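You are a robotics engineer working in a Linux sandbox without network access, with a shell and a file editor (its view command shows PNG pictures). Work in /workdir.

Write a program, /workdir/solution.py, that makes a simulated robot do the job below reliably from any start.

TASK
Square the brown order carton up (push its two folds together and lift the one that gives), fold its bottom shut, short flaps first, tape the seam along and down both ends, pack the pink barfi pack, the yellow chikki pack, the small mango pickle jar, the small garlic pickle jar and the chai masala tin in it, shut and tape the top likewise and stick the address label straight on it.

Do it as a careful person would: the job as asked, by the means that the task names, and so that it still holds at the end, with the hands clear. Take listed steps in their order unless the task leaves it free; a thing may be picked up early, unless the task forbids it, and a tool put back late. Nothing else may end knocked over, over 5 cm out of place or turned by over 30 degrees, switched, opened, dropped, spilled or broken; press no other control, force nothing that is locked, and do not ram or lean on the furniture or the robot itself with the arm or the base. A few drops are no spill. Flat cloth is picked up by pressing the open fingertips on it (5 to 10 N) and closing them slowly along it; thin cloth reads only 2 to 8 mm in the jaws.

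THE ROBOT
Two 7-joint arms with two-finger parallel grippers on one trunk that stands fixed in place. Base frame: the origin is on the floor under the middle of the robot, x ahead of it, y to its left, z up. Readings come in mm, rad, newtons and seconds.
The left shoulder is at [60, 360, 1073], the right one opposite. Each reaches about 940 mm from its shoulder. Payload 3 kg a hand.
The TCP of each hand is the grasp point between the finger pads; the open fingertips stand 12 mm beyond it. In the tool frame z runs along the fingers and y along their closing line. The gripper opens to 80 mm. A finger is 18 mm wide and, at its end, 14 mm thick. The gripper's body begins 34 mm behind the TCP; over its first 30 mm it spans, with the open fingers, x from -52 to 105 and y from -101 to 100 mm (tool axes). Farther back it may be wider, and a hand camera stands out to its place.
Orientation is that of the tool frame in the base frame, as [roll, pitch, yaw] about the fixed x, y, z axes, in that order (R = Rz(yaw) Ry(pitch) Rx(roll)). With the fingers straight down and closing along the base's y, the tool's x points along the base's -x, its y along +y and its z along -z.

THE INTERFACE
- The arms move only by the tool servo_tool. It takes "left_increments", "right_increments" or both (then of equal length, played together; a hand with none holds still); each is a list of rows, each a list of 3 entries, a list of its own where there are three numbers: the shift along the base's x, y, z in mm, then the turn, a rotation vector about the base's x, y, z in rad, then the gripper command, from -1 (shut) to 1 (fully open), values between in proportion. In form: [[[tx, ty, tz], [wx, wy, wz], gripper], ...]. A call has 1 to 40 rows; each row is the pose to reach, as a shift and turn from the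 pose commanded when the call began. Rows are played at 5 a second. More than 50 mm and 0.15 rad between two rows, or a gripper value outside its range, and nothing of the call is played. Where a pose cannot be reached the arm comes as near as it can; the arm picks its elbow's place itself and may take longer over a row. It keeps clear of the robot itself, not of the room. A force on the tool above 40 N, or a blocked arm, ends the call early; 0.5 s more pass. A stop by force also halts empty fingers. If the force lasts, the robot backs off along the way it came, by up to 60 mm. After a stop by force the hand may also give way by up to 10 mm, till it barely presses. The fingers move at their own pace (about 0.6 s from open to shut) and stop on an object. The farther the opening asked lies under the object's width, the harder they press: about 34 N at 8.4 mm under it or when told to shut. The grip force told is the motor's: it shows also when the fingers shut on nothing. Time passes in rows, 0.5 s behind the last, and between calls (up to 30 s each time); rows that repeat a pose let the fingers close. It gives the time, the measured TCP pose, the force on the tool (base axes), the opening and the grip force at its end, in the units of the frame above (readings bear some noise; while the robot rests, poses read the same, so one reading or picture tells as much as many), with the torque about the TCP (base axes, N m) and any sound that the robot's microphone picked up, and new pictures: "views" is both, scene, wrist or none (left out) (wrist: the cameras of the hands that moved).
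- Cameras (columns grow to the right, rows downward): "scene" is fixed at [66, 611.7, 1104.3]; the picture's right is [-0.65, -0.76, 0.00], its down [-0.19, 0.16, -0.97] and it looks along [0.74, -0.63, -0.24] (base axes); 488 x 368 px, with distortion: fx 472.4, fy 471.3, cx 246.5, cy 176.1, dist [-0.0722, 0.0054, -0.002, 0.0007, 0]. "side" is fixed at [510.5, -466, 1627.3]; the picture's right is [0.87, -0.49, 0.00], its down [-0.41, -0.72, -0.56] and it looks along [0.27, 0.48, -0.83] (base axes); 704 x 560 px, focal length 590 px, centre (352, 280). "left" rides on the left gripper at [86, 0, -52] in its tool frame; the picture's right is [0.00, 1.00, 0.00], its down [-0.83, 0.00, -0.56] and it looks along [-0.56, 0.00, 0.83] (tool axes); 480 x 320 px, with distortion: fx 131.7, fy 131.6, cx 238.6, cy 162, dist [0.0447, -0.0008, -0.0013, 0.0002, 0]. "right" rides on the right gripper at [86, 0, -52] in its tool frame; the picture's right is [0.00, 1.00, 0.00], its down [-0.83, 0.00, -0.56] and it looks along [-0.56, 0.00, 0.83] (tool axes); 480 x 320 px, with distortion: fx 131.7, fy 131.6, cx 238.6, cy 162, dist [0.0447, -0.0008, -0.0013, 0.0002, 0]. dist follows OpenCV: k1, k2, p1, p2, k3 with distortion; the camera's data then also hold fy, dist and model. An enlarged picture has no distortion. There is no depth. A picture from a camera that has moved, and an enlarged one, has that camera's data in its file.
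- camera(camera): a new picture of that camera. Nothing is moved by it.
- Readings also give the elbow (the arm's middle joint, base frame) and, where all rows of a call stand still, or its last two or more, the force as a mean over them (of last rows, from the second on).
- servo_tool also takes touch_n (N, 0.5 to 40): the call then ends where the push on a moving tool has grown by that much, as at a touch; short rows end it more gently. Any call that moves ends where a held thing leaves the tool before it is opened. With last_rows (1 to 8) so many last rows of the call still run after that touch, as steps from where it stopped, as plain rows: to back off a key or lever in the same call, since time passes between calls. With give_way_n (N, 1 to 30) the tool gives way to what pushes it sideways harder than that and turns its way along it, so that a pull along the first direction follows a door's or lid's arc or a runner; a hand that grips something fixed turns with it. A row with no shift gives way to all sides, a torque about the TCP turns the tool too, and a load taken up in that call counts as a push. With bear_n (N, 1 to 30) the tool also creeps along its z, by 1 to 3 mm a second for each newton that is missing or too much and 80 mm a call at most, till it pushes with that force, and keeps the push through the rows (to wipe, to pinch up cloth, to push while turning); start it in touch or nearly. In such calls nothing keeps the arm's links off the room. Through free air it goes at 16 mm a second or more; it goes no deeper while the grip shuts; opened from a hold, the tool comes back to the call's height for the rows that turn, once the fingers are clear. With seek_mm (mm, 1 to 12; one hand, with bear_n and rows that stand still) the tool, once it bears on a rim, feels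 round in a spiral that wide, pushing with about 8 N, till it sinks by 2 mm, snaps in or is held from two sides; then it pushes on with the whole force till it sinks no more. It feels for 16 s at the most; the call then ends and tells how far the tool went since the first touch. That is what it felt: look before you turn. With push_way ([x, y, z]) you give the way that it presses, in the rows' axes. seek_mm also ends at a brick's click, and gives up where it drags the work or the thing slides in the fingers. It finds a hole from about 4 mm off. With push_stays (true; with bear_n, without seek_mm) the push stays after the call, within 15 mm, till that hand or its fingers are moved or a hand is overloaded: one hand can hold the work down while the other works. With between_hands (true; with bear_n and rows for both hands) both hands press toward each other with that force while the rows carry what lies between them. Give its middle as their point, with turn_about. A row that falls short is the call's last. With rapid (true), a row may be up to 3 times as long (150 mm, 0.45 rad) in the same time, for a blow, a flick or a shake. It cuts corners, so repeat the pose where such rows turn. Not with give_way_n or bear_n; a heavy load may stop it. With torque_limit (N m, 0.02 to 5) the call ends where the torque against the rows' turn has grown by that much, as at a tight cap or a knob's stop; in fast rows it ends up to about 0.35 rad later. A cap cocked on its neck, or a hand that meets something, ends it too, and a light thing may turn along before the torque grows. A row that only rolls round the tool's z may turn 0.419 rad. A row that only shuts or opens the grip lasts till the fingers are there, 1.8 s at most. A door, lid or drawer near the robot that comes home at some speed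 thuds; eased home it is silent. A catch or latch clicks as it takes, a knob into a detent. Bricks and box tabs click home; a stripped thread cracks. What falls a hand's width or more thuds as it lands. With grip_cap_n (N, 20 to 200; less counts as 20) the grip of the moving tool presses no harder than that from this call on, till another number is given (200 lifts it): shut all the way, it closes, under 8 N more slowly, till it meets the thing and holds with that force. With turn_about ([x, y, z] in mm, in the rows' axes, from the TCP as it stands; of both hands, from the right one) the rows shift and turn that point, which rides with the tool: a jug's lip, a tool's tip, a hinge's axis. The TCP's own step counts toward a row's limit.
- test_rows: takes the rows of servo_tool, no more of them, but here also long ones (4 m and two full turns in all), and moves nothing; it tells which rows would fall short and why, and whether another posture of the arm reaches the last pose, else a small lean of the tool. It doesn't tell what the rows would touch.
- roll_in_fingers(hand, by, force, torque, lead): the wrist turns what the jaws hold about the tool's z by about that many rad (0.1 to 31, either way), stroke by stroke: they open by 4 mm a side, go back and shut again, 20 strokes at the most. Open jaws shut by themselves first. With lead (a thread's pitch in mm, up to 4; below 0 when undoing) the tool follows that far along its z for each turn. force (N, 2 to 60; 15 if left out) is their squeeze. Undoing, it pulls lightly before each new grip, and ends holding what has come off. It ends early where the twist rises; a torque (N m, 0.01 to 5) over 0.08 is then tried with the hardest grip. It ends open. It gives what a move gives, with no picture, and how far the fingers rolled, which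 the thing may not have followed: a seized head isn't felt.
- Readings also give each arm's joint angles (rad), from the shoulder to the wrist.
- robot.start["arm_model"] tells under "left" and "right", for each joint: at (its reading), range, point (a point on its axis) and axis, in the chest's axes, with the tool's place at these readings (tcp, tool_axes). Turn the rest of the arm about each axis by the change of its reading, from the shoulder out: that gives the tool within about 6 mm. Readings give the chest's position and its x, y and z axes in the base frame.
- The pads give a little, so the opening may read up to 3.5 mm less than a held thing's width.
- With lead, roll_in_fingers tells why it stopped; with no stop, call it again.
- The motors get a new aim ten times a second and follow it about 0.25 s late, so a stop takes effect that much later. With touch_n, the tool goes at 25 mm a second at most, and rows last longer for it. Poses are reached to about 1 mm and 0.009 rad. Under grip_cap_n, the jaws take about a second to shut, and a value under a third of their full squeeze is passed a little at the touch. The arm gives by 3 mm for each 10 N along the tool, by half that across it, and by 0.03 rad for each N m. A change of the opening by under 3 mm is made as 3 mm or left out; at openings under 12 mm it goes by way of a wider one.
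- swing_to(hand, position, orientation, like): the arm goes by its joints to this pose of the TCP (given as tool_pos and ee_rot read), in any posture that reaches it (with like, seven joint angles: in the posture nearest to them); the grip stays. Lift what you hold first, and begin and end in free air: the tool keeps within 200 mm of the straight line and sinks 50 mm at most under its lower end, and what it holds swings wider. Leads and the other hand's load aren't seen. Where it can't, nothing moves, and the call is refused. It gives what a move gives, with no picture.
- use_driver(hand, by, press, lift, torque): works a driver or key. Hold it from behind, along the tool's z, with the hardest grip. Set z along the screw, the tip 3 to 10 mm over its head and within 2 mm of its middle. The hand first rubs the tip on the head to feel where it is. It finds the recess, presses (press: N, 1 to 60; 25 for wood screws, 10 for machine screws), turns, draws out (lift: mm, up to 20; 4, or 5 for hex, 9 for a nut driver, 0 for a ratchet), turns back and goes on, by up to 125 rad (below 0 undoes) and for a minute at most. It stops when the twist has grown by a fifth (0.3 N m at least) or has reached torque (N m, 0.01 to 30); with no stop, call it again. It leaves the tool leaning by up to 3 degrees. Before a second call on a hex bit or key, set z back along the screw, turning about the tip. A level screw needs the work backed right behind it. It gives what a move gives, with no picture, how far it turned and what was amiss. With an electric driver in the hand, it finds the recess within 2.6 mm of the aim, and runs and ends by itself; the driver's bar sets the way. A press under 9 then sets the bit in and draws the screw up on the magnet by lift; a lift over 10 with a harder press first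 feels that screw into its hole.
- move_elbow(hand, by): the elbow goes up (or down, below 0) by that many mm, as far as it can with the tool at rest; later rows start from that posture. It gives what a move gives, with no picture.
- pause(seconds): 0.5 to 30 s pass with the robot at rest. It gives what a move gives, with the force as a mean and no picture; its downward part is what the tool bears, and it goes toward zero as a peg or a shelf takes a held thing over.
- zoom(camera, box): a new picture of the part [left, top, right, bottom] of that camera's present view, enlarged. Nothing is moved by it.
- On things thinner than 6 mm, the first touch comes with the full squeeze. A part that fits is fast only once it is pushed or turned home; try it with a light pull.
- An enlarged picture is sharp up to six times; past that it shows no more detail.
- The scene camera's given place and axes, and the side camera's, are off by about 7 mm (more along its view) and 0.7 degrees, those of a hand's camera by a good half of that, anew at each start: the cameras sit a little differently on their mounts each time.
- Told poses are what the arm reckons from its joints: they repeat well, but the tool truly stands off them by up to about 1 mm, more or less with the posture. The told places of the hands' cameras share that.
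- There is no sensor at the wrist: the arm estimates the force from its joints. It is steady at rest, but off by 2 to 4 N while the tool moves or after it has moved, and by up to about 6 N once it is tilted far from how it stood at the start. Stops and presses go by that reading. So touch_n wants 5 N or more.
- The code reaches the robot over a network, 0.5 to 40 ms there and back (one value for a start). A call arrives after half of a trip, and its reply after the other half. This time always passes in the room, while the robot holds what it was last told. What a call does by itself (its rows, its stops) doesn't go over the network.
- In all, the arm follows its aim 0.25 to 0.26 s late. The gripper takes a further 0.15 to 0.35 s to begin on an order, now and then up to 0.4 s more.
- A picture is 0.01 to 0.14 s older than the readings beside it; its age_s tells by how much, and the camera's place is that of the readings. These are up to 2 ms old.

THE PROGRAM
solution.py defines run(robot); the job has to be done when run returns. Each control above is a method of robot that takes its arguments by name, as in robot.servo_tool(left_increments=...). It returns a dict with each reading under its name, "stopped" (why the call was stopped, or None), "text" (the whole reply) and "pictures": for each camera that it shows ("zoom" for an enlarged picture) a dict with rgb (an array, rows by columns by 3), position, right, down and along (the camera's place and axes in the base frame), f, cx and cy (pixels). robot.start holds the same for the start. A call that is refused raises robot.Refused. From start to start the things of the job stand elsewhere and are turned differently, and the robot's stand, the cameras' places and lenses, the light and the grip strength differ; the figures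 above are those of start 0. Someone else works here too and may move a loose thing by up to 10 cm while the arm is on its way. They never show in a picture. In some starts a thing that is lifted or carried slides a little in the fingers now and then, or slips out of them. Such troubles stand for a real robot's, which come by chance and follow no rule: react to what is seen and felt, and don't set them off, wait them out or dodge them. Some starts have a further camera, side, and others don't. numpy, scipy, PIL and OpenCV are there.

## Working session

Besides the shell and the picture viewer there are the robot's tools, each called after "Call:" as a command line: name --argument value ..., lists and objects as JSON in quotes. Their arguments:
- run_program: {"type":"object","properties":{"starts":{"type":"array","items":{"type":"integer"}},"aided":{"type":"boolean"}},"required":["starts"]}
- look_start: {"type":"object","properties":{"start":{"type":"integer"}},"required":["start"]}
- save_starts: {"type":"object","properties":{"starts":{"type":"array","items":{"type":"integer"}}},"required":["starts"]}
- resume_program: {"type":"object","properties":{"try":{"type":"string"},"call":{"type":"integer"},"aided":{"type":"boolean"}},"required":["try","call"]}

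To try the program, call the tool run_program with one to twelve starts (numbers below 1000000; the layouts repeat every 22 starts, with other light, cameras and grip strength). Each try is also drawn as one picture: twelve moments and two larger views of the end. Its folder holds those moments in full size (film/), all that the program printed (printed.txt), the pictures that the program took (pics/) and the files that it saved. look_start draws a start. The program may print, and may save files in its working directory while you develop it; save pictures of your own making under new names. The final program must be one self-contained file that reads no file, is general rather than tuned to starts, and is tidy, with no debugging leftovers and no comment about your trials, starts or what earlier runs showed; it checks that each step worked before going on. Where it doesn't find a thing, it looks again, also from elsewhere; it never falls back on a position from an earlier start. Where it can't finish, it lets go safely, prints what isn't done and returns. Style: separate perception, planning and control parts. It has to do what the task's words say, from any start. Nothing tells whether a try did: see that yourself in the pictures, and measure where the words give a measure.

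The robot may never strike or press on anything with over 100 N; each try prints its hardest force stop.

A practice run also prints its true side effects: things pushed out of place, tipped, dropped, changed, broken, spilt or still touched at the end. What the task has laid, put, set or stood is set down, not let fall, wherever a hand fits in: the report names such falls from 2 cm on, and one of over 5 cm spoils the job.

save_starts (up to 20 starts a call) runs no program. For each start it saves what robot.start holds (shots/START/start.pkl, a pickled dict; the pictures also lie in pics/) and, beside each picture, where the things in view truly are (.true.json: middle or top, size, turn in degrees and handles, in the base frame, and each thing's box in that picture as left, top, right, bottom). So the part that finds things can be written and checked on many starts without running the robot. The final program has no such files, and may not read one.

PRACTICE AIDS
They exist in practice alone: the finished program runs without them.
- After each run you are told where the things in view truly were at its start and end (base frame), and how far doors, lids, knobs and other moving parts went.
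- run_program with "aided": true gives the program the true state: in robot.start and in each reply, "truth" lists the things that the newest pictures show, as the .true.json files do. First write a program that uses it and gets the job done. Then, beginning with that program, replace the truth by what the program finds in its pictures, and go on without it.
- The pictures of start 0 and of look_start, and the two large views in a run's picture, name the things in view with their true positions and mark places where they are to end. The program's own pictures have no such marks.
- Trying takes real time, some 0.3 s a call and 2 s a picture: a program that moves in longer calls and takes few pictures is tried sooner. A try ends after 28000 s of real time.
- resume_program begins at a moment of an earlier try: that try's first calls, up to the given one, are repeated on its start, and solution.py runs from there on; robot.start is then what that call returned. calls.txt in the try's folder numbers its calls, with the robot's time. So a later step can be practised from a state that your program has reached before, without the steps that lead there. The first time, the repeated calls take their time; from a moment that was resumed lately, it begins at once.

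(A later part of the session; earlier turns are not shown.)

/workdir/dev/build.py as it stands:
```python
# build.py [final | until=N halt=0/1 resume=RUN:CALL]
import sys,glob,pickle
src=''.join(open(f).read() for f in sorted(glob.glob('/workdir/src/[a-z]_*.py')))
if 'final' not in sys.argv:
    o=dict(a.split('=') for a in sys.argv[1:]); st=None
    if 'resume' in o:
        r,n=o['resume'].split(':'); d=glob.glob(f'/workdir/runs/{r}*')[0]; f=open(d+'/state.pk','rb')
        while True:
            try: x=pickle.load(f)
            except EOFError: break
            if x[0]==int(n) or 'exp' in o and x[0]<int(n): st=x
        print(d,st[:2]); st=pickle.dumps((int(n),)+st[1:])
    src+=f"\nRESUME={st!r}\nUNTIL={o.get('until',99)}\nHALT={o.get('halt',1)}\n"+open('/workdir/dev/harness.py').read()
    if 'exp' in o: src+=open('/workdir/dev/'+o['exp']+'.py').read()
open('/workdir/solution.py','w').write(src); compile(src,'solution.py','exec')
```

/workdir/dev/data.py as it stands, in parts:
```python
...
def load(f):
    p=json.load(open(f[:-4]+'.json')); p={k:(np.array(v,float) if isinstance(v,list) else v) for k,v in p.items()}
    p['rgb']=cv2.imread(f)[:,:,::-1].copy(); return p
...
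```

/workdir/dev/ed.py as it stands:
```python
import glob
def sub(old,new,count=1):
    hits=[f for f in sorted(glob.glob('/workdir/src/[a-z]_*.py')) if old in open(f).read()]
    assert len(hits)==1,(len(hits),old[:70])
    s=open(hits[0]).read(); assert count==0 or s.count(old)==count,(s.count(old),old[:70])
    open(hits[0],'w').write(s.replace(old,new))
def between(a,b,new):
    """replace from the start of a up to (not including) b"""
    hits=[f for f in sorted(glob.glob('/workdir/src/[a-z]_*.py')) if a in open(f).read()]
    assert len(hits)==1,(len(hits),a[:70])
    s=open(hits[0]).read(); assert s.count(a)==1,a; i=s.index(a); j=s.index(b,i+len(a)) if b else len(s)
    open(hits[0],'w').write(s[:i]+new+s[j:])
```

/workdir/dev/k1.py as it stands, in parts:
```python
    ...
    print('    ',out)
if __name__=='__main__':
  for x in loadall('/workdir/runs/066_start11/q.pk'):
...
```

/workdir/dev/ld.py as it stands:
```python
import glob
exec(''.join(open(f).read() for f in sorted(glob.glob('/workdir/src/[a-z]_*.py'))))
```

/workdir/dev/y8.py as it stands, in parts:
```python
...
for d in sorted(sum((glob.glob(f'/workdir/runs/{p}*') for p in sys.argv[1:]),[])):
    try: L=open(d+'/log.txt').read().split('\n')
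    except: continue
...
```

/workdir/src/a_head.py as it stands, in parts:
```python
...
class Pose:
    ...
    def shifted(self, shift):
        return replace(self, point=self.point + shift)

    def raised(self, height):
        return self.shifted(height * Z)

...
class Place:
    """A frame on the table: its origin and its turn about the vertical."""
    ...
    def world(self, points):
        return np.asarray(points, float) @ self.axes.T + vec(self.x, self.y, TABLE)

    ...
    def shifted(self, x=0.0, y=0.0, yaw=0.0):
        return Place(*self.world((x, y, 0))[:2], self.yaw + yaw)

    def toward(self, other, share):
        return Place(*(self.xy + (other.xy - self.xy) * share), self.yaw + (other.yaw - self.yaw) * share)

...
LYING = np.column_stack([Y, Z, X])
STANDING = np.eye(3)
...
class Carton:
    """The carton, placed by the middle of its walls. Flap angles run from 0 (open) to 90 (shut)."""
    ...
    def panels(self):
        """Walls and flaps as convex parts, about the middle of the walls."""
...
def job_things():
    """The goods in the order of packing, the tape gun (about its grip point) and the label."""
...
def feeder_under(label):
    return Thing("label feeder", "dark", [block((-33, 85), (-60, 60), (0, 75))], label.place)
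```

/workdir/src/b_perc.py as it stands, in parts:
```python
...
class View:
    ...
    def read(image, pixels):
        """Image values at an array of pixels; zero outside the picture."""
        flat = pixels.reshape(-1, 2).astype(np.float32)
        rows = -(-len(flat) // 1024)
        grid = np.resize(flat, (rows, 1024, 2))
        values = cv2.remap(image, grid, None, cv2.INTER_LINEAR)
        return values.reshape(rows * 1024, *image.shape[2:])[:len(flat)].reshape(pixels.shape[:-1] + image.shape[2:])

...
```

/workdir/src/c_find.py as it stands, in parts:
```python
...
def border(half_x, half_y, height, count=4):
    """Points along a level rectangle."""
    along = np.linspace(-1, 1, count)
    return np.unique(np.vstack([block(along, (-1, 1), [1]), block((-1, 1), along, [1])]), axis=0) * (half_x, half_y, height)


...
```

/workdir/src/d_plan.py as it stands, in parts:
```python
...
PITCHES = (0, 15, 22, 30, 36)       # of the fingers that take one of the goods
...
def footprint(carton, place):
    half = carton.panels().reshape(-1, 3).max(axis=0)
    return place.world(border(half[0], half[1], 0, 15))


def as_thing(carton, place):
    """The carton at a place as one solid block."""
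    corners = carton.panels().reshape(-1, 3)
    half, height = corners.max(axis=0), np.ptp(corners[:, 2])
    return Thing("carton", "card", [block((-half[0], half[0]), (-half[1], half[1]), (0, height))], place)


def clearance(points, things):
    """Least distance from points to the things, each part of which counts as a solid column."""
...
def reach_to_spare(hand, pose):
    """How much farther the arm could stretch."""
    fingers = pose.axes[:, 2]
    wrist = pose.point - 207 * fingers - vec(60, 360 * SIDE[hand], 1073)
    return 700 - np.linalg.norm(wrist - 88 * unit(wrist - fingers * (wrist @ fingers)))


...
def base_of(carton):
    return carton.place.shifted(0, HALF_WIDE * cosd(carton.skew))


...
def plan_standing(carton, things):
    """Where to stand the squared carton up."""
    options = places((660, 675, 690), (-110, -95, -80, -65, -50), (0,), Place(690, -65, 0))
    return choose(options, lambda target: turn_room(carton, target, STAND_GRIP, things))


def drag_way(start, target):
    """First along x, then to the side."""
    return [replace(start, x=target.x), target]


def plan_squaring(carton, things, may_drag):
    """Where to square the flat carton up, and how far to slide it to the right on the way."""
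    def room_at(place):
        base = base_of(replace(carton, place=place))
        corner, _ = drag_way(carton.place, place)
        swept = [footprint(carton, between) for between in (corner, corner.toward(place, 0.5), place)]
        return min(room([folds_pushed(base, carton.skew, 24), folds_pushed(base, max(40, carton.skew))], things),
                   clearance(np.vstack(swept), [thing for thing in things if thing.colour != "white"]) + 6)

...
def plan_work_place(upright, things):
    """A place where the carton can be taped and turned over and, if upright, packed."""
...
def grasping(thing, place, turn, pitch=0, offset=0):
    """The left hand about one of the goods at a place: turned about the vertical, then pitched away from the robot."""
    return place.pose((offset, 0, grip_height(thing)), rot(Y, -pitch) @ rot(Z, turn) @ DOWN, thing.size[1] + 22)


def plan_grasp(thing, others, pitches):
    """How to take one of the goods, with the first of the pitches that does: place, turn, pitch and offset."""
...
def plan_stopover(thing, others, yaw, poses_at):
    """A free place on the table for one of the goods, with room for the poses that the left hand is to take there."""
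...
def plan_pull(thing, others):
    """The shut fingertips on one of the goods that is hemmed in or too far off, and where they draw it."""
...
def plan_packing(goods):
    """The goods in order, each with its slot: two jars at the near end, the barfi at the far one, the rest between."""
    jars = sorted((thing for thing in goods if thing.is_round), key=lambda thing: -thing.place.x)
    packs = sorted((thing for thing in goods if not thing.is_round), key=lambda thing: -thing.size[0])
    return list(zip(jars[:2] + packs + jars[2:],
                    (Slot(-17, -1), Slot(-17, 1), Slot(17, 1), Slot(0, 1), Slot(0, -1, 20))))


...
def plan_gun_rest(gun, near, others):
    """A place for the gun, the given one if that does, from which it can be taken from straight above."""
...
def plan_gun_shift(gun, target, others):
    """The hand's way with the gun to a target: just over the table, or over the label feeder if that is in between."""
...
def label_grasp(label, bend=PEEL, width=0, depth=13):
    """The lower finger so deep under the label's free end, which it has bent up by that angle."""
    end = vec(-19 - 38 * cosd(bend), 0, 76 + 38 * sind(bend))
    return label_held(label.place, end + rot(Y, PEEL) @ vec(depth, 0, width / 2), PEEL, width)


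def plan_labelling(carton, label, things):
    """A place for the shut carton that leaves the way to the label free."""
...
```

```bash
cd /workdir/dev; cat > /tmp/r.py <<'E'
exec(open('/workdir/dev/ld.py').read())
goods,gun,label=job_things()
for t,p in zip(goods,[(629.8,224.5,0),(763.1,224.2,0),(801.6,326.9,-5.6),(868.1,236.5,17.4),(620.5,356.4,0)]): t.place=Place(*p)
gun.place=Place(685.4,-509.7,14.2); label.place=Place(772.1,-304.1,2.1)
things=goods+[gun,label,feeder_under(label)]
c=Carton(Place(740.6,-37.2,2.5),LYING,skew=2)
print(c.panels().reshape(-1,3).max(0))
for T in (Place(610,-68,-12),Place(592,-52,0)):
    corner,_=drag_way(c.place,T)
    print([round(clearance(footprint(c,corner.toward(T,s)),[things[-1]]),1) for s in np.linspace(0,1,9)])
print(clearance(footprint(c,Place(602.7,-50.4,2.8)),[things[-1]]),clearance(footprint(c,c.place),[things[-1]]))
E
python3 /tmp/r.py; grep -h -o '"name": "label feeder"[^}]*' ../shots/*/pics/*.true.json 2>/dev/null | head -2; python3 - <<'E'
import json,glob
for f in glob.glob('/workdir/shots/*/**/*.true.json',recursive=True)[:60]:
    d=json.load(open(f)); T=d['things'] if isinstance(d,dict) else d
    x=[t for t in T if 'feeder' in t['name']]
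    if x: print(x); break
E
```

```text
[136.         205.07036854   6.46645722]
[np.float64(8.4), np.float64(0.5), np.float64(-4.8), np.float64(2.2), np.float64(6.5), np.float64(11.9), np.float64(18.3), np.float64(18.5), np.float64(24.1)]
[np.float64(9.2), np.float64(6.6), np.float64(4.0), np.float64(3.3), np.float64(4.5), np.float64(5.7), np.float64(6.9), np.float64(8.1), np.float64(9.3)]
-3.6564941937174993 2.809654008923637
"name": "label feeder", "centre": [798.0, -303.0, 777.0], "size": [120.0, 118.0, 75.0], "yaw": -88.0, "tilt": 0, "foot_top_z": [740.0, 815.0], "box": [-20, 166, 61, 213]
"name": "label feeder", "centre": [798.0, -303.0, 777.0], "size": [120.0, 118.0, 75.0], "yaw": -88.0, "tilt": 0, "foot_top_z": [740.0, 815.0], "box": [172, 193, 219, 233]
[{'name': 'label feeder', 'centre': [924.0, -212.0, 777.0], 'size': [120.0, 118.0, 75.0], 'yaw': -106.0, 'tilt': 0, 'foot_top_z': [740.0, 815.0], 'box': [288, 199, 351, 256]}]
```

```bash
cd /workdir/dev; python3 - <<'E'
from ed import *
sub("swept = [footprint(carton, between) for between in (corner, corner.toward(place, 0.5), place)]","swept = [footprint(carton, corner.toward(place, share)) for share in np.linspace(0, 1, 5)]")
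E
cat >> /tmp/r.py <<'E'
import time; t=time.time(); print(plan_squaring(c,things,True),time.time()-t)
E
python3 /tmp/r.py | tail -1; cat plantest.py | head -40; python3 build.py halt=0
```

```text
(Place(x=np.float64(592.0), y=np.float64(-52.0), yaw=np.float64(-6.0)), np.int64(120)) 1.5903024673461914
from pv import *
for s in range(20):
    T=truth(s); goods,gun,label=job_things()
    if 'brown order carton' not in T: continue
    for g in goods:
        t=[t for n,t in T.items() if g.name in n][0]; g.place=Place(*t['centre'][:2],0 if g.is_round else t['yaw'])
    t=T['address label']; label.place=Place(*t['centre'][:2],t['yaw']+90); gun.place=Place(812,-485,5)
    t=T['brown order carton']; c=Carton(Place(*t['centre'][:2],t['yaw']+90).shifted(0,-85),LYING,2)
    th=goods+[gun,label,feeder_under(label)]; t0=time.time(); o=f'{s} {fmt(c.place)}'
    try:
        p,sl=plan_squaring(c,th,True); o+=f" -> {'same' if p is c.place else fmt(p)} {sl}"
        c=Carton(base_of(replace(c,place=p)).shifted(0,-sl),LYING); o+=' st'+fmt(plan_standing(c,th))
        o+=' w'+fmt(plan_work_place(False,th,20)); w=plan_work_place(True,th); o+=fmt(w)
        P=plan_packing(goods)
        for i,(g,slot) in enumerate(P):
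            oth=[x for x,_ in P[i+1:]]
            gr=plan_grasp(g,oth,(slot.lean,) if g.is_round else (0,15,22,30,36)); o+=f' {g.name[:2]}{gr[1:]}'.replace(', ',',')
            if gr[2]!=slot.lean: x=plan_stopover(g,gr,oth); o+=f'>{x.x:.0f},{x.y:.0f}'
        o+=' L'+fmt(plan_labelling(Carton(w,STANDING,upper=np.full(4,90),lower=90),label,th[5:]))
    except Trouble as e: o+=f' !!{e}'
    print(o.replace('.0',''),f'{time.time()-t0:.0f}s')
```

```bash
cd /workdir/dev; cat > z3.py <<'E'
import re,sys,glob,time
from multiprocessing import Pool
exec(open('/workdir/dev/ld.py').read())
L={}
for d in sorted(glob.glob('/workdir/runs/1[012]*_start*')):
    try: t=open(d+'/log.txt').read()
    except: continue
    if not t.startswith('== 0'): continue
    t=t[:t.index('== 1')] if '== 1' in t else ''
    r=re.findall(r'(?:calibrate|find_thing) ([a-z ]*?) ?-> \(([-\d.]+),([-\d.]+),([-\d.]+)\)',t)
    if len(r)==8: L[int(d.split('start')[1])%22]={n:tuple(map(float,v)) for n,*v in r}
names=list(L[0]); A={n:np.array([l[n] for l in L.values()]) for n in names}
def outline_of(t): return np.vstack([t.place.world(border(*(np.ptp(p,axis=0)[:2]/2),0,8)+(p.min(0)+p.max(0))/2*(1,1,0)) if len(p)==8 else t.place.world(p*(1,1,0)) for p in t.shape])
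def make(l):
    goods,gun,label=job_things()
    for t in goods+[gun,label]: t.place=Place(*l[t.name])
    return Carton(Place(*l['']),LYING,skew=2),goods,gun,label
def gaps(l):
    c,goods,gun,label=make(l); th=goods+[gun,feeder_under(label)]
    return min(clearance(footprint(c,c.place),th[:5]),100),clearance(footprint(c,c.place),th[5:]),min(clearance(outline_of(a),[b for b in goods if b is not a]) for a in goods),clearance(outline_of(gun),th[6:])
G=np.array([gaps(l) for l in L.values()]).min(0)
def sample(seed):
    r=np.random.default_rng(seed)
    while True:
        l={n:tuple(A[n][r.integers(len(L))]+r.normal(0,1,3)*(10,10,3)*(1,1,A[n][:,2].std()>0)) for n in names}
        if (np.array(gaps(l))>=G).all(): return l
def test(seed):
    l=sample(seed); c,goods,gun,label=make(l); th=goods+[gun,label,feeder_under(label)]; o=[]
    def T(name,f):
        try: return f()
        except Trouble: o.append(name)
    r=T('square',lambda:plan_squaring(c,th,True))
    if r:
        c=Carton(base_of(replace(c,place=r[0])).shifted(0,-r[1]),LYING); T('stand',lambda:plan_standing(c,th))
    T('work0',lambda:plan_work_place(False,th)); w=T('work1',lambda:plan_work_place(True,th)) or Place(670,-62,-20)
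    box=as_thing(Carton(w,STANDING,lower=90),w)
    rest=T('gun',lambda:plan_gun_rest(gun,gun.place,goods+th[6:]+[box]))
    if rest and rest is not gun.place: T('shift',lambda:plan_gun_shift(gun,rest,goods+th[6:]+[box]))
    P=plan_packing(goods)
    for i,(g,slot) in enumerate(P):
        oth=[x for x,_ in P[i+1:]]+[box]
        gr=T('grasp '+g.name,lambda:plan_grasp(g,oth,(slot.lean,*PITCHES)))
        if gr is None: T('pull',lambda:plan_pull(g,oth))
        elif gr[2]!=slot.lean: T('stop',lambda:plan_stopover(g,oth,0,lambda at:[grasping(g,at,*gr[1:])]+[grasping(g,at,0 if slot.lean else -180,slot.lean).raised(u) for u in (0,60)]))
    T('label',lambda:plan_labelling(Carton(w,STANDING,upper=np.full(4,90),lower=90),label,[gun,th[-1]]))
    if min(reach_to_spare('right',label_grasp(label,b,28)) for b in (-10,29))<-5: o.append('labelreach')
    return seed,o,l
if __name__=='__main__':
    print(len(L),G.round())
    for n in names: print(n,A[n].min(0).round(),A[n].max(0).round())
    with Pool() as p: R=p.map(test,range(int(sys.argv[1])))
    for s,o,l in R:
        if o: print(s,o,{k[:3]:tuple(int(x) for x in v) for k,v in l.items() if k[:3] in('','tap','add','man','cha')})
E
nproc; time OMP_NUM_THREADS=1 python3 z3.py 200 | cut -c1-200
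```

```text
2
20 [17. -2. 20. 10.]
 [664. -73. -16.] [741.  -8.  17.]
mango pickle jar [595. 187.   0.] [697. 256.   0.]
chai masala tin [681. 216.   0.] [794. 285.   0.]
barfi pack [753. 321. -32.] [895. 392.  32.]
chikki pack [834. 163. -30.] [904. 284.  29.]
garlic pickle jar [602. 324.   0.] [770. 399.   0.]
tape gun [ 682. -538.  -12.] [ 856. -402.   19.]
address label [ 748. -352.  -30.] [ 957. -206.   24.]
67 ['shift'] {'': (703, -66, 5), 'man': (594, 231, 0), 'cha': (709, 263, 0), 'tap': (817, -474, -9), 'add': (794, -323, 1)}
real	1m16.776s
user	2m26.105s
sys	0m0.105s
```

```bash
cd /workdir/dev; cat build.py; python3 build.py final; cd ..; wc solution.py; awk '{ if (length($0)>125) print FILENAME": "FNR": "length($0) }' solution.py | head -20; python3 -m pyflakes solution.py 2>&1 | head
```

```text
# build.py [final | until=N halt=0/1 resume=RUN:CALL]
import sys,glob,pickle
src=''.join(open(f).read() for f in sorted(glob.glob('/workdir/src/[a-z]_*.py')))
if 'final' not in sys.argv:
    o=dict(a.split('=') for a in sys.argv[1:]); st=None
    if 'resume' in o:
        r,n=o['resume'].split(':'); d=glob.glob(f'/workdir/runs/{r}*')[0]; f=open(d+'/state.pk','rb')
        while True:
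            try: x=pickle.load(f)
            except EOFError: break
            if x[0]==int(n) or 'exp' in o and x[0]<int(n): st=x
        print(d,st[:2]); st=pickle.dumps((int(n),)+st[1:])
    src+=f"\nRESUME={st!r}\nUNTIL={o.get('until',99)}\nHALT={o.get('halt',1)}\n"+open('/workdir/dev/harness.py').read()
    if 'exp' in o: src+=open('/workdir/dev/'+o['exp']+'.py').read()
open('/workdir/solution.py','w').write(src); compile(src,'solution.py','exec')
 2008 11635 97717 solution.py
solution.py: 475: 133
solution.py: 494: 128
solution.py: 538: 127
solution.py: 573: 129
solution.py: 653: 129
solution.py: 988: 131
solution.py: 1066: 128
solution.py: 1078: 131
solution.py: 1183: 130
solution.py: 1238: 128
solution.py: 1579: 126
solution.py: 1595: 134
solution.py: 1658: 128
solution.py: 1783: 126
solution.py: 1823: 128
python3.13: No module named pyflakes
```

```bash
cd /workdir/src; wc -l *.py; cat a_head.py b_perc.py
```

```text
  256 a_head.py
  201 b_perc.py
  198 c_find.py
  463 d_plan.py
  147 e_ctrl.py
  743 f_job.py
 2008 total
"""Makes up, packs, seals and labels the brown order carton.

Lengths are in mm, angles in degrees, forces in N, all in the base frame unless a
carton frame is named (x along the seam away from the robot, y to its left, z up).
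The file has four parts: shapes, perception, planning and control; the job comes last.
"""
import contextlib
import itertools
from dataclasses import dataclass, field, replace

import cv2
import numpy as np
from scipy.optimize import least_squares
from scipy.spatial.transform import Rotation

# ======================================================================== shapes

X, Y, Z = np.eye(3)
HANDS = ("left", "right")
SIDE = {"left": 1, "right": -1}

TABLE = 740.0                       # height of the table's top
BOARD = 3.5                         # thickness of the card
HALF_LONG, HALF_WIDE = 120.0, 85.0  # inside of the carton
HALF_HIGH = 50.0                    # middle of the walls to the long flaps' hinges
FLAP = 86.0
FAR, LEFT, NEAR, RIGHT = range(4)   # order of a carton's flaps


class Trouble(Exception):
    """A step didn't go as it should."""


def vec(*values):
    return np.array(values, float)


def unit(v):
    return np.asarray(v, float) / np.linalg.norm(v)


def sind(angle):
    return np.sin(np.radians(angle))


def cosd(angle):
    return np.cos(np.radians(angle))


def rot(axis, angle):
    return Rotation.from_rotvec(unit(axis) * np.radians(angle)).as_matrix()


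def turn_between(a, b):
    """Rotation vector (rad) that takes orientation a to b."""
    return Rotation.from_matrix(b @ a.T).as_rotvec()


def wrap(angle, period=360.0):
    return (angle + period / 2) % period - period / 2


def frame(z, x):
    """Orientation with the given z axis and its x axis as near to x as can be."""
    z = unit(z)
    x = unit(x - z * (x @ z))
    return np.column_stack([x, np.cross(z, x), z])


def block(xs, ys, zs):
    return np.array(list(itertools.product(xs, ys, zs)), float)


def drum(x, y, radius, zs, sides=24):
    angles = np.arange(sides) * 360 / sides
    return np.array([(x + radius * cosd(a), y + radius * sind(a), z) for z in zs for a in angles])


@dataclass
class Pose:
    """Where a hand's TCP is, how the hand is turned, and its opening (None: as it is)."""
    point: np.ndarray
    axes: np.ndarray
    width: float = None

    def shifted(self, shift):
        return replace(self, point=self.point + shift)

    def raised(self, height):
        return self.shifted(height * Z)

    def opened(self, width):
        return replace(self, width=width)


@dataclass
class Place:
    """A frame on the table: its origin and its turn about the vertical."""
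    x: float
    y: float
    yaw: float

    @property
    def xy(self):
        return vec(self.x, self.y)

    @property
    def axes(self):
        return rot(Z, self.yaw)

    def world(self, points):
        return np.asarray(points, float) @ self.axes.T + vec(self.x, self.y, TABLE)

    def local(self, points):
        return (np.asarray(points, float) - vec(self.x, self.y, TABLE)) @ self.axes

    def pose(self, point, axes, width=None, about=(0, 0, 0)):
        """The pose that has the point about (in the tool frame) at that point of this frame."""
        return Pose(self.world(point - axes @ vec(*about)), self.axes @ axes, width)

    def shifted(self, x=0.0, y=0.0, yaw=0.0):
        return Place(*self.world((x, y, 0))[:2], self.yaw + yaw)

    def toward(self, other, share):
        return Place(*(self.xy + (other.xy - self.xy) * share), self.yaw + (other.yaw - self.yaw) * share)

    def off(self, other):
        """Distance to another place; a degree counts as 2 mm."""
        return float(np.hypot(np.linalg.norm(self.xy - other.xy), 2 * (self.yaw - other.yaw)))


LYING = np.column_stack([Y, Z, X])
STANDING = np.eye(3)
ON_END = rot(Y, 90)


@dataclass
class Carton:
    """The carton, placed by the middle of its walls. Flap angles run from 0 (open) to 90 (shut)."""
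    place: Place
    stance: np.ndarray
    skew: float = 90.0              # angle between the walls; about 2 when flat
    upper: np.ndarray = field(default_factory=lambda: np.zeros(4))
    lower: float = 0.0

    def panels(self):
        """Walls and flaps as convex parts, about the middle of the walls."""
        along, across = HALF_LONG * X, HALF_WIDE * vec(-cosd(self.skew), sind(self.skew), 0)
        walls, flaps = [], []
        for side, (middle, half) in enumerate(((along, across), (across, -along),
                                               (-along, -across), (-across, along))):
            way = unit(half)
            out = vec(way[1], -way[0], 0)
            length = np.linalg.norm(half)
            hinge = HALF_HIGH - (0 if side in (LEFT, RIGHT) else BOARD)
            walls.append(middle + block((-length, length), (0, BOARD), (-hinge, hinge)) @ [way, out, Z])
            for end, angle in ((1, self.upper[side]), (-1, self.lower)):
                tip = end * Z * cosd(angle) - out * sind(angle)
                face = out * cosd(angle) + end * Z * sind(angle)
                sheet = block((BOARD - length, length - BOARD), (0, BOARD), (0, FLAP))
                flaps.append(middle + end * hinge * Z + sheet @ [way, face, tip])
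        return np.array(walls + flaps) @ self.stance.T

    def with_flap(self, side, angle):
        return replace(self, upper=np.where(np.arange(4) == side, angle, self.upper))

    @property
    def middle(self):
        """Height of the middle of the walls over the table."""
        return -self.panels()[..., 2].min()

    @property
    def rim(self):
        """Height of the upper long flaps' hinges over the table."""
        return self.middle + HALF_HIGH

    @property
    def top(self):
        """Height of the shut upper flaps over the table."""
        return self.rim + BOARD

    def parts(self):
        panels = self.panels()
        return list(self.place.world(panels - panels[..., 2].min() * Z))


@dataclass(eq=False)
class Thing:
    """A rigid thing on the table: convex parts in its own frame, and the colour it is known by."""
    name: str
    colour: str
    shape: list
    place: Place = None

    @property
    def size(self):
        return np.ptp(np.vstack(self.shape), axis=0)

    @property
    def is_round(self):
        return len(self.shape[0]) > 8 and np.isclose(*self.size[:2])

    @property
    def is_tipped(self):
        """Each of the goods should stand on its broadest face."""
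        return self.size[2] > min(self.size)

    @property
    def is_gun(self):
        return len(self.shape) > 1

    def parts(self):
        return [self.place.world(part) for part in self.shape]


def cuboid(length, width, height):
    return block((-length / 2, length / 2), (-width / 2, width / 2), (0, height))


def pack(name, colour, *size):
    return Thing(name, colour, [cuboid(*size)])


def jar(name, colour, height):
    return Thing(name, colour, [drum(0, 0, 27, (0, height))])


def job_things():
    """The goods in the order of packing, the tape gun (about its grip point) and the label."""
    goods = [jar("mango pickle jar", "orange", 43), jar("chai masala tin", "green", 42),
             pack("barfi pack", "pink", 100, 55, 36), pack("chikki pack", "yellow", 90, 50, 30),
             jar("garlic pickle jar", "red", 43)]
    gun = Thing("tape gun", "red", [block((-105, 26), (-11, 11), (18, 40)), drum(84, 27, 54, (5, 53)),
                                    drum(190, -33, 12, (2, 56), 12)])
    label = Thing("address label", "white", [block((-57, 57), (-38, 38), (74.8, 75))])
    return goods, gun, label


def lies(thing):
    """One of the goods as it should stand, and in the other ways that it can lie."""
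    low, middle, high = sorted(thing.size.round(3))
    if len(thing.shape[0]) > 8:
        standing = drum(0, 0, high / 2, (0, low))
        shapes = standing, standing[:, ::-1] + vec(-low, 0, high) / 2
    else:
        shapes = cuboid(high, middle, low), cuboid(low, middle, high), cuboid(high, low, middle)
    return [replace(thing, shape=[shape]) for shape in shapes]


def overturned(gun):
    """The tape gun with its side plate up."""
    return replace(gun, colour="grey", shape=[part * (1, -1, -1) + 56 * Z for part in gun.shape])


def feeder_under(label):
    return Thing("label feeder", "dark", [block((-33, 85), (-60, 60), (0, 75))], label.place)


# ==================================================================== perception

TABLE_TINT = vec(-0.17, 0.21)       # log(R/G), log(B/G) of the table under white light
COLOURS = {                         # ranges of hue and of saturation in that plane
    "card": ((-88, -42), (0.17, 1.3)),
    "orange": ((-73, -35), (0.42, 9)),
    "red": ((-35, 10), (0.34, 9)),
    "pink": ((13, 50), (0.36, 9)),
    "green": ((-175, -105), (0.22, 9)),
    "yellow": ((-98, -71), (0.8, 9)),
}
HUE_FROM_CARD = {"green": (-130, -45), "yellow": (-45, -11), "orange": (-11, 32), "red": (32, 64), "pink": (64, 120)}


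def ramp(value, low, high):
    return np.clip((value - low) / (high - low), 0, 1)


class Camera:
    """What is learnt about a hand's camera: how it sits on its mount, and its colour cast."""

    def __init__(self):
        self.mount = np.zeros(6)    # shift (mm) and turn (degrees) in the camera's own axes
        self.cast = None


class View:
    """One picture with its geometry and its colour classes."""

    def __init__(self, picture, camera):
        self.camera = camera
        self.told_position = np.array(picture["position"], float)
        self.told_axes = np.column_stack([picture[k] for k in ("right", "down", "along")])
        self.focal = vec(picture["f"], picture.get("fy", picture["f"]))
        self.centre = vec(picture["cx"], picture["cy"])
        self.dist = np.array(picture.get("dist", np.zeros(5)), float)
        self.rgb = np.asarray(picture["rgb"], np.float32)
        logs = np.log(cv2.GaussianBlur(self.rgb, (0, 0), 0.8) + 4)
        tint = logs[..., [0, 2]] - logs[..., 1:2]
        if camera.cast is None:
            blue = (tint[..., 1] - tint[..., 0])[:len(tint) * 5 // 8]
            table = blue > np.percentile(blue, 95) - 0.15
            camera.cast = np.median(tint[:len(blue)][table], axis=0) - TABLE_TINT
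        self.tint = (tint - camera.cast).astype(np.float32)
        self.light = logs[..., 1]
        self.maps = {}

    @property
    def position(self):
        return self.told_position + self.told_axes @ self.camera.mount[:3]

    @property
    def axes(self):
        return self.told_axes @ Rotation.from_rotvec(np.radians(self.camera.mount[3:])).as_matrix()

    def project(self, points):
        """Pixels of points; those behind or far beside the camera land outside the picture."""
        local = (np.asarray(points, float) - self.position) @ self.axes
        flat = local[..., :2] / np.maximum(local[..., 2:], 1e-3)
        flat = np.clip(flat, -3, 3)
        x, y = flat[..., 0], flat[..., 1]
        k1, k2, p1, p2, k3 = self.dist
        r = x * x + y * y
        gain = 1 + r * (k1 + r * (k2 + r * k3))
        bent = np.stack([x * gain + 2 * p1 * x * y + p2 * (r + 2 * x * x),
                         y * gain + p1 * (r + 2 * y * y) + 2 * p2 * x * y], axis=-1)
        return np.where(local[..., 2:] > 1, bent * self.focal + self.centre - 0.5, -1e4)

    def holds(self, pixels, margin=2):
        """Whether pixels lie in the picture and above the hand's own fingers."""
        height, width = self.light.shape
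        end = vec(width, min(height, self.centre[1] + 0.33 * self.focal[1]))
        return np.all((pixels > margin) & (pixels < end - 1 - margin), axis=-1)

    @staticmethod
    def read(image, pixels):
        """Image values at an array of pixels; zero outside the picture."""
        flat = pixels.reshape(-1, 2).astype(np.float32)
        rows = -(-len(flat) // 1024)
        grid = np.resize(flat, (rows, 1024, 2))
        values = cv2.remap(image, grid, None, cv2.INTER_LINEAR)
        return values.reshape(rows * 1024, *image.shape[2:])[:len(flat)].reshape(pixels.shape[:-1] + image.shape[2:])

    def shows(self, colour):
        """For each pixel, from 0 to 1, how surely it has that colour."""
        if colour not in self.maps:
            self.maps[colour] = self._classify(colour).astype(np.float32)
        return self.maps[colour]

    def _classify(self, colour):
        if colour.startswith("not "):
            return 1 - self.shows(colour[4:])
        red, blue = self.tint[..., 0], self.tint[..., 1]
        hue, saturation = np.degrees(np.arctan2(blue, red)), np.hypot(red, blue)
        if colour == "table":
            return ramp(saturation, 0.06, 0.14) * ramp(np.abs(wrap(hue - 129)), 55, 35)
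        if colour == "grey":
            return ramp(saturation, 0.14, 0.08)
        if colour == "white":
            table = self.shows("table") > 0.9
            level = np.median(self.light[table] if table.any() else self.light)
            return ramp(saturation, 0.2, 0.12) * ramp(self.light - level, 0.05, 0.25)
        (low, high), (least, most) = COLOURS[colour]
        return (ramp(hue, low - 4, low + 4) * ramp(hue, high + 4, high - 4)
                * ramp(saturation, 0.85 * least, 1.15 * least) * ramp(saturation, 1.1 * most, 0.9 * most))


def outline(view, parts, spacing):
    """Points on the outline of convex parts as seen in a view.

    Returns for each point its weights on the parts' stacked corners as (first, second,
    share), its pixel and its outward normal in the picture.
    """
    eye, corners = view.position, np.vstack(parts)
    shadow = (corners[:, :2] - eye[:2]) * 300 / np.maximum(eye[2] - corners[:, 2:], 5)
    starts = np.cumsum([0] + [len(part) for part in parts])
    rings = [a + cv2.convexHull(shadow[a:b].astype(np.float32), returnPoints=False).ravel()
             for a, b in zip(starts, starts[1:])]
    first, second, share = [], [], []
    for ring in rings:
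        for i, j in zip(ring, np.roll(ring, -1)):
            count = int(np.linalg.norm(corners[i] - corners[j]) / spacing + 0.5)
            first += [i] * count
            second += [j] * count
            share += list((np.arange(count) + 0.5) / max(count, 1))
    first, second, share = np.array(first), np.array(second), np.array(share)[:, None]
    points = corners[first] * (1 - share) + corners[second] * share
    tangent = shadow[second] - shadow[first]
    outward = tangent[:, ::-1] * (1, -1) / np.maximum(np.linalg.norm(tangent, axis=1, keepdims=True), 1e-6)
    drop = np.maximum(eye[2] - points[:, 2:], 5)
    here = (points[:, :2] - eye[:2]) * 300 / drop
    free = np.ones(len(points), bool)
    for ring, gap in itertools.product(rings, (0.3, 5.0)):
        edge = np.roll(shadow[ring], -1, axis=0) - shadow[ring]
        reach = (here + gap * outward)[:, None] - shadow[ring]
        free &= (edge[:, 0] * reach[..., 1] - edge[:, 1] * reach[..., 0] < 0).any(axis=1)
    pixels = view.project(points)
    way = view.project(points + 0.02 * (corners[second] - corners[first])) - pixels
    normals = way[:, ::-1] * (1, -1) / np.maximum(np.linalg.norm(way, axis=1, keepdims=True), 1e-6)
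    outside = view.project(points + np.c_[outward, np.zeros(len(points))]) - pixels
    normals *= np.sign((normals * outside).sum(axis=1, keepdims=True))
    keep = free & view.holds(pixels, 5)
    return (first[keep], second[keep], share[keep]), pixels[keep], normals[keep]


def find_edges(view, pixels, normals, inside, outside, reach):
    """Searches along the normals for the step from one colour to the other: offsets, and where found."""
    offsets = np.arange(-np.ceil(reach) - 5, np.ceil(reach) + 5.1, 0.5)
    lines = pixels[:, None] + offsets[:, None] * normals[:, None]
    inner, outer = view.read(view.shows(inside), lines), view.read(view.shows(outside), lines)
    index = np.arange(10, len(offsets) - 10)
    step = (np.minimum(inner[:, index - 4], inner[:, index - 6])
            * np.minimum(outer[:, index + 4], outer[:, index + 6]))
    best = index[np.argmax(step - 0.25 * np.abs(offsets[index]) / reach, axis=1)]
    rows = np.arange(len(pixels))[:, None]
    aside = normals[:, None, ::-1] * (1, -1)
    rgb = sum(view.read(view.rgb, lines + k * aside) for k in (-1, 0, 1))
    contrast = rgb[rows, best[:, None] - 6] - rgb[rows, best[:, None] + 6]
    contrast = contrast if inside == "white" else contrast - contrast.mean(axis=2, keepdims=True)
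    signal = (rgb * contrast).sum(axis=2)
    window = best[:, None] + np.arange(-7, 8)
    slope = signal[rows, window - 1] - signal[rows, window + 1]
    weight = np.maximum(slope - 0.4 * slope.max(axis=1, keepdims=True), 0) + 1e-9
    return (offsets[window] * weight).sum(axis=1) / weight.sum(axis=1), step[rows[:, 0], best - 10] > 0.4


def fit_outline(build, start, spread, views, inside, outside="table", spacing=9, reaches=(14, 7, 3, 2)):
    """Fits the values that build() makes parts from to the outlines in the views.

    Returns the values, their standard errors and the share of the outline that was matched.
    """
    start, spread = np.array(start, float), np.array(spread, float)
    values, errors, matched = start, spread, 0.0
    for reach in reaches:
        parts = build(values)
        seen, total = [], 0
        for view in views:
            weights, pixels, normals = outline(view, parts, spacing)
            if len(pixels):
                scale = view.focal[0] / np.linalg.norm(np.vstack(parts).mean(axis=0) - view.position)
                offsets, found = find_edges(view, pixels, normals, inside, outside, max(2, reach * scale))
                edges = pixels + offsets[:, None] * normals
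                seen.append((view, [w[found] for w in weights], edges[found], normals[found], max(0.5, scale * reach / 4)))
                total += len(pixels)

        def misfit(v):
            corners = np.vstack(build(v))
            gaps = [((view.project(corners[i] * (1 - t) + corners[j] * t) - edges) * normals).sum(axis=1) / noise
                    for view, (i, j, t), edges, normals, noise in seen]
            gaps = np.concatenate(gaps + [[]])
            return np.r_[np.sign(gaps) * np.sqrt(np.log1p(gaps ** 2)), (v - start) / spread]

        result = least_squares(lambda v: misfit(values + v), np.zeros(len(values)), max_nfev=12,
                               x_scale=np.minimum(spread, 3), diff_step=None)
        values = values + result.x
        errors = np.sqrt(np.diag(np.linalg.inv(result.jac.T @ result.jac)))
        matched = np.sum(np.abs(result.fun[:-len(values)]) < 1.3) / max(total, 1)
    build(values)
    return values, errors, matched
```

```bash
cd /workdir/src; cat c_find.py
```

```text
def evidence(views, colour, points):
    """How well points show a colour, as the mean over the views that hold them."""
    total, count = 0.0, 0.0
    for view in views:
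        pixels = view.project(points)
        held = view.holds(pixels)
        total, count = total + held * view.read(view.shows(colour), pixels), count + held
    return total / np.maximum(count, 1)


def search(views, marks, around, spans, step, turn):
    """The place near a given one where the marks, (colour, points, weight) each, are seen best."""
    for steps in ((step, step, turn), (step / 3, step / 3, turn / 3)):
        xs, ys, yaws = (np.arange(-int(span / s), int(span / s) + 1) * s for span, s in zip(spans, steps))
        shifts = block(xs, ys, [0])
        scores = np.array([sum(weight * evidence(views, colour, around.shifted(yaw=yaw).world(points) + shifts[:, None]).mean(axis=1)
                               for colour, points, weight in marks) for yaw in yaws])
        scores -= 1e-4 * (np.linalg.norm(shifts, axis=1) + np.abs(yaws)[:, None])
        i, j = np.unravel_index(np.argmax(scores), scores.shape)
        around = Place(*(around.xy + shifts[j, :2]), around.yaw + yaws[i])
        spans = (step, step, min(turn, spans[2]))
    return around, scores[i, j]


def border(half_x, half_y, height, count=4):
    """Points along a level rectangle."""
    along = np.linspace(-1, 1, count)
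    return np.unique(np.vstack([block(along, (-1, 1), [1]), block((-1, 1), along, [1])]), axis=0) * (half_x, half_y, height)


def marks_of(thing):
    """Where a thing shows its colour from above, and where beside it that colour ends."""
    top = np.vstack(thing.shape)[:, 2].max()
    if thing.is_gun:
        handle = [("red", block(np.linspace(-100, -10, 6), [0], [40]), 0.3), ("red", block((-90, -50), (-32, 32), [40]), -0.25)]
        if thing.colour == "grey":
            plate = np.vstack([block((15, 65, 110), (-35, 8), [top]), [(145, 5, top), (175, 22, top)]])
            return handle + [("grey", plate, 0.4), ("grey", block((20, 160), (-65, 50), [0]), -0.4),
                             ("orange", drum(84, -27, 46, [51], 12)[7:12], 0.25), ("red", block((74, 94), [-54], [51]), 0.1)]
        hub = drum(84, 27, 28, [53], 8)
        return handle + [("red", hub, 0.4), ("grey", hub, -0.4), ("orange", drum(84, 27, 46, [53], 8), 0.35)]
    if thing.is_round:
        return [(thing.colour, np.vstack([drum(0, 0, r, [top], 8) for r in (13, 22)]), 1.0),
                (thing.colour, drum(0, 0, 42, [top], 12), -1.0)]
    x, y = thing.size[:2] / 2
    return [(thing.colour, border(x - 5, y - 5, top, 5), 1.0), (thing.colour, border(x + 12, y + 12, top, 5), -0.8)]


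def find_thing(views, thing, around, spans):
    """The place of a thing within the spans (x, y, yaw) about a place, or None."""
    spans = (*spans[:2], 0 if thing.is_round else spans[2])
    place, score = search(views, marks_of(thing), around, spans, 12, 12)
    if score < (0.7 if thing.is_gun and len(views) > 1 else 0.3):       # half a gun looks alike on either side
        return None
    matched, found = fit_thing(views, replace(thing, place=place), (8, 8, 6 if spans[2] else 0.1), (8, 4, 2))
    return found.place if matched > 0.35 else None


def fit_thing(views, thing, spread, reaches):
    """The share of a thing's outline that can be matched near its place, and the thing as it then lies."""
    colours = ("white", "not white") if thing.colour == "white" else ("not table", "table")
    values, errors, matched = fit_outline(lambda v: replace(thing, place=Place(*v)).parts(),
                                          (*thing.place.xy, thing.place.yaw), spread, views, *colours, 5, reaches)
    place = Place(*values[:2], thing.place.yaw if thing.is_round else values[2])
    return matched * (errors[:2].max() < 2), replace(thing, place=place)


def find_gun_on_edge(views, around):
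    """The place of a tape gun that stands with its roll upright, or None."""
    tread = np.array([(84 + 54 * sind(angle), y, 60 + 54 * cosd(angle)) for angle in (-40, -15, 15, 40) for y in (-14, 14)])
    marks = [("red", block(np.linspace(-80, 0, 5), [0], [35]), 0.4), ("red", block((-70, -30), (-35, 35), [35]), -0.3),
             ("orange", tread, 0.6), ("orange", tread * (1, 4, 1), -0.3)]
    place, score = search(views, marks, around, (216, 216, 180), 12, 12)
    return place if score > 0.85 else None


def find_fallen(views, thing, span):
    """One of the goods as it lies after a fall, so far from its place at the most; or None."""
    spots = [search(views, marks_of(lie), thing.place, (span, span, 0 if lie.is_round else 84), 12, 12) for lie in lies(thing)]
    spot, score = max(spots, key=lambda spot: spot[1])
    if score < 0.2:
        return None
    guesses = [replace(lie, place=replace(spot, yaw=turn)) for lie in lies(thing)
               for turn in ((thing.place.yaw,) if lie.is_round else range(-90, 90, 30))]
    matched, found = max((fit_thing(views, guess, (15, 15, 15), (16, 8, 4, 2)) for guess in guesses), key=lambda fit: fit[0])
    return found if matched > 0.35 else None


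def print_is_up(views, thing):
    """The top of each of the goods bears print; its underside shows no more than a sheen, or pickle through glass."""
    spots = block(np.linspace(-1, 1, 41), np.linspace(-1, 1, 41), [3])
    spots = spots[np.hypot(*spots.T[:2]) < 1] * thing.size / 3
    logs = np.hstack([np.log(view.read(view.rgb, view.project(thing.place.world(spots))) + 20) for view in views])
    x, y, level = spots.T
    smooth = np.column_stack([level, x, y, x * x, x * y, y * y])
    detail = (logs - smooth @ np.linalg.lstsq(smooth, logs, rcond=None)[0]).std(axis=0).reshape(-1, 3)
    return detail.max(axis=1).mean() > (0.11 if thing.is_round else 0.06)


def find_packed(view, thing, carton):
    """The place of one of the goods on the carton's floor, or None. Its colour is told from that of the card round it."""
    walls = view.project(carton.place.world(border(HALF_LONG, HALF_WIDE, 50, 9)))
    inside = cv2.fillConvexPoly(np.zeros(view.light.shape, np.float32), cv2.convexHull(walls.astype(np.int32)), 1)
    card = unit(np.median(view.tint[inside > 0], axis=0))
    along, across = view.tint @ card, view.tint @ (-card[1], card[0])
    hue, (low, high) = np.degrees(np.arctan2(across, along)), HUE_FROM_CARD[thing.colour]
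    bright = view.light + np.maximum(view.tint[..., 0], 0)
    bright -= np.median(bright[inside > 0])
    unlike = ramp(np.hypot(across, np.maximum(along - 0.62, 0)), 0.06, 0.11) * ramp(bright, -1, -0.8)
    unlike = np.maximum(unlike, ramp(bright, 0.5, 0.7))
    vivid = ramp(np.hypot(along, across) / COLOURS[thing.colour][1][0], 0.6, 0.75)
    view.maps[thing.colour] = (inside * unlike * vivid * (hue > low) * (hue < high)).astype(np.float32)
    lifted = replace(thing, shape=[part + 2 * BOARD * Z for part in thing.shape])
    place, score = search([view], marks_of(lifted), carton.place.shifted(yaw=90), (126, 108, 0 if thing.is_round else 84), 9, 12)
    return place if score > 0.6 else None


def find_label(views, label, carton):
    """The place of the label on the shut carton's top, or None."""
    lying = replace(label, shape=[part + (carton.top - part[:, 2].max()) * Z for part in label.shape])
    return find_thing(views, lying, carton.place, (72, 72, 24))


def carton_marks(carton):
    """Points spread over the carton's panels, in its place's frame."""
    corners = carton.place.local(np.array(carton.parts())).reshape(-1, 2, 2, 2, 3).mean(axis=2)
    shares = np.array([(1 - s, s) for s in (0.06, 0.5, 0.94)])
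    points = np.einsum("ia,jb,pabk->pijk", shares, shares, corners).reshape(-1, 3)
    return [("card", points, 1.0), ("table", points, -0.5)]


def calibrate(views, cameras):
    """Finds the flat carton in views of both hands, and with it how their cameras sit."""
    flat = Carton(Place(700, -40, 0), LYING, skew=2)
    place, score = search(views, carton_marks(flat), flat.place, (160, 160, 30), 20, 6)

    def build(values):
        for camera, mount in zip(cameras, values[3:].reshape(-1, 6)):
            camera.mount = mount
        return replace(flat, place=Place(*values[:3])).parts()

    values, _, matched = fit_outline(build, np.r_[place.x, place.y, place.yaw, np.zeros(12)],
                                     [30, 30, 8] + [3, 3, 3, 0.4, 0.4, 0.4] * 2, views, "card",
                                     reaches=(20, 12, 6, 3, 2))
    return replace(flat, place=Place(*values[:3])) if score > 0.6 and matched > 0.55 else None


def cover(views, carton):
    """Area of card less area of anything else, in pixels, that the carton would hide in the views."""
    total = 0.0
    for view in views:
        mask = np.zeros(view.light.shape, np.uint8)
        for pixels in view.project(np.array(carton.parts())):
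            if pixels.min() > -5e3:
                cv2.fillConvexPoly(mask, cv2.convexHull((pixels * 8).astype(np.int32)), 1, shift=3)
        rows = int(view.centre[1] + 0.33 * view.focal[1])
        total += (2 * view.shows("card")[:rows] - 1)[mask[:rows] > 0].sum()
    return total


def swing_flaps(views, carton):
    """The carton with each upper flap at the angle at which it covers the card in the views best."""
    for side in range(4):
        angles = np.r_[carton.upper[side], np.arange(-40, 91, 5)]
        scores = np.array([cover(views, carton.with_flap(side, angle)) for angle in angles])
        if scores.max() > scores[0] + 60 * len(views):
            carton = carton.with_flap(side, angles[np.argmax(scores)])
    return carton


def find_carton(views, expected):
    """The carton as it is, starting from how it is expected; None where it doesn't look like that."""
    loose_flaps, loose_walls = expected.stance is STANDING, expected.stance is LYING and expected.skew > 10
    place, score = search(views, carton_marks(expected), expected.place, (130, 130, 18), 16, 6)
    carton = replace(expected, place=place)
    spread = [10, 10, 5, 6 if loose_walls else 0.3] + [10 if loose_flaps else 1] * 4

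    def build(values):
        return replace(expected, place=Place(*values[:3]), skew=values[3], upper=values[4:])

    def refine(start, reaches):
        values, errors, matched = fit_outline(
            lambda v: build(v).parts(), np.r_[start.place.xy, start.place.yaw, start.skew, start.upper],
            spread, views, "card", "not card", reaches=reaches)
        return build(values), errors, matched

    carton, _, _ = refine(carton, (16, 8, 4))
    carton, errors, matched = refine(swing_flaps(views, carton) if loose_flaps else carton, (6, 3, 2))
    return carton if score > 0.5 and matched > 0.45 and errors[:3].max() < 1.5 else None


def find_carton_among(views, guesses):
    """The carton as the guess that suits the views best makes it out, or None."""
    guesses = guesses + [replace(guess, skew=skew) for guess in guesses if guess.stance is LYING for skew in (2, 18, 35, 55, 75)]
    found = [carton for carton in (find_carton(views, guess) for guess in guesses) if carton]
    return max(found, key=lambda carton: cover(views, carton), default=None)
```

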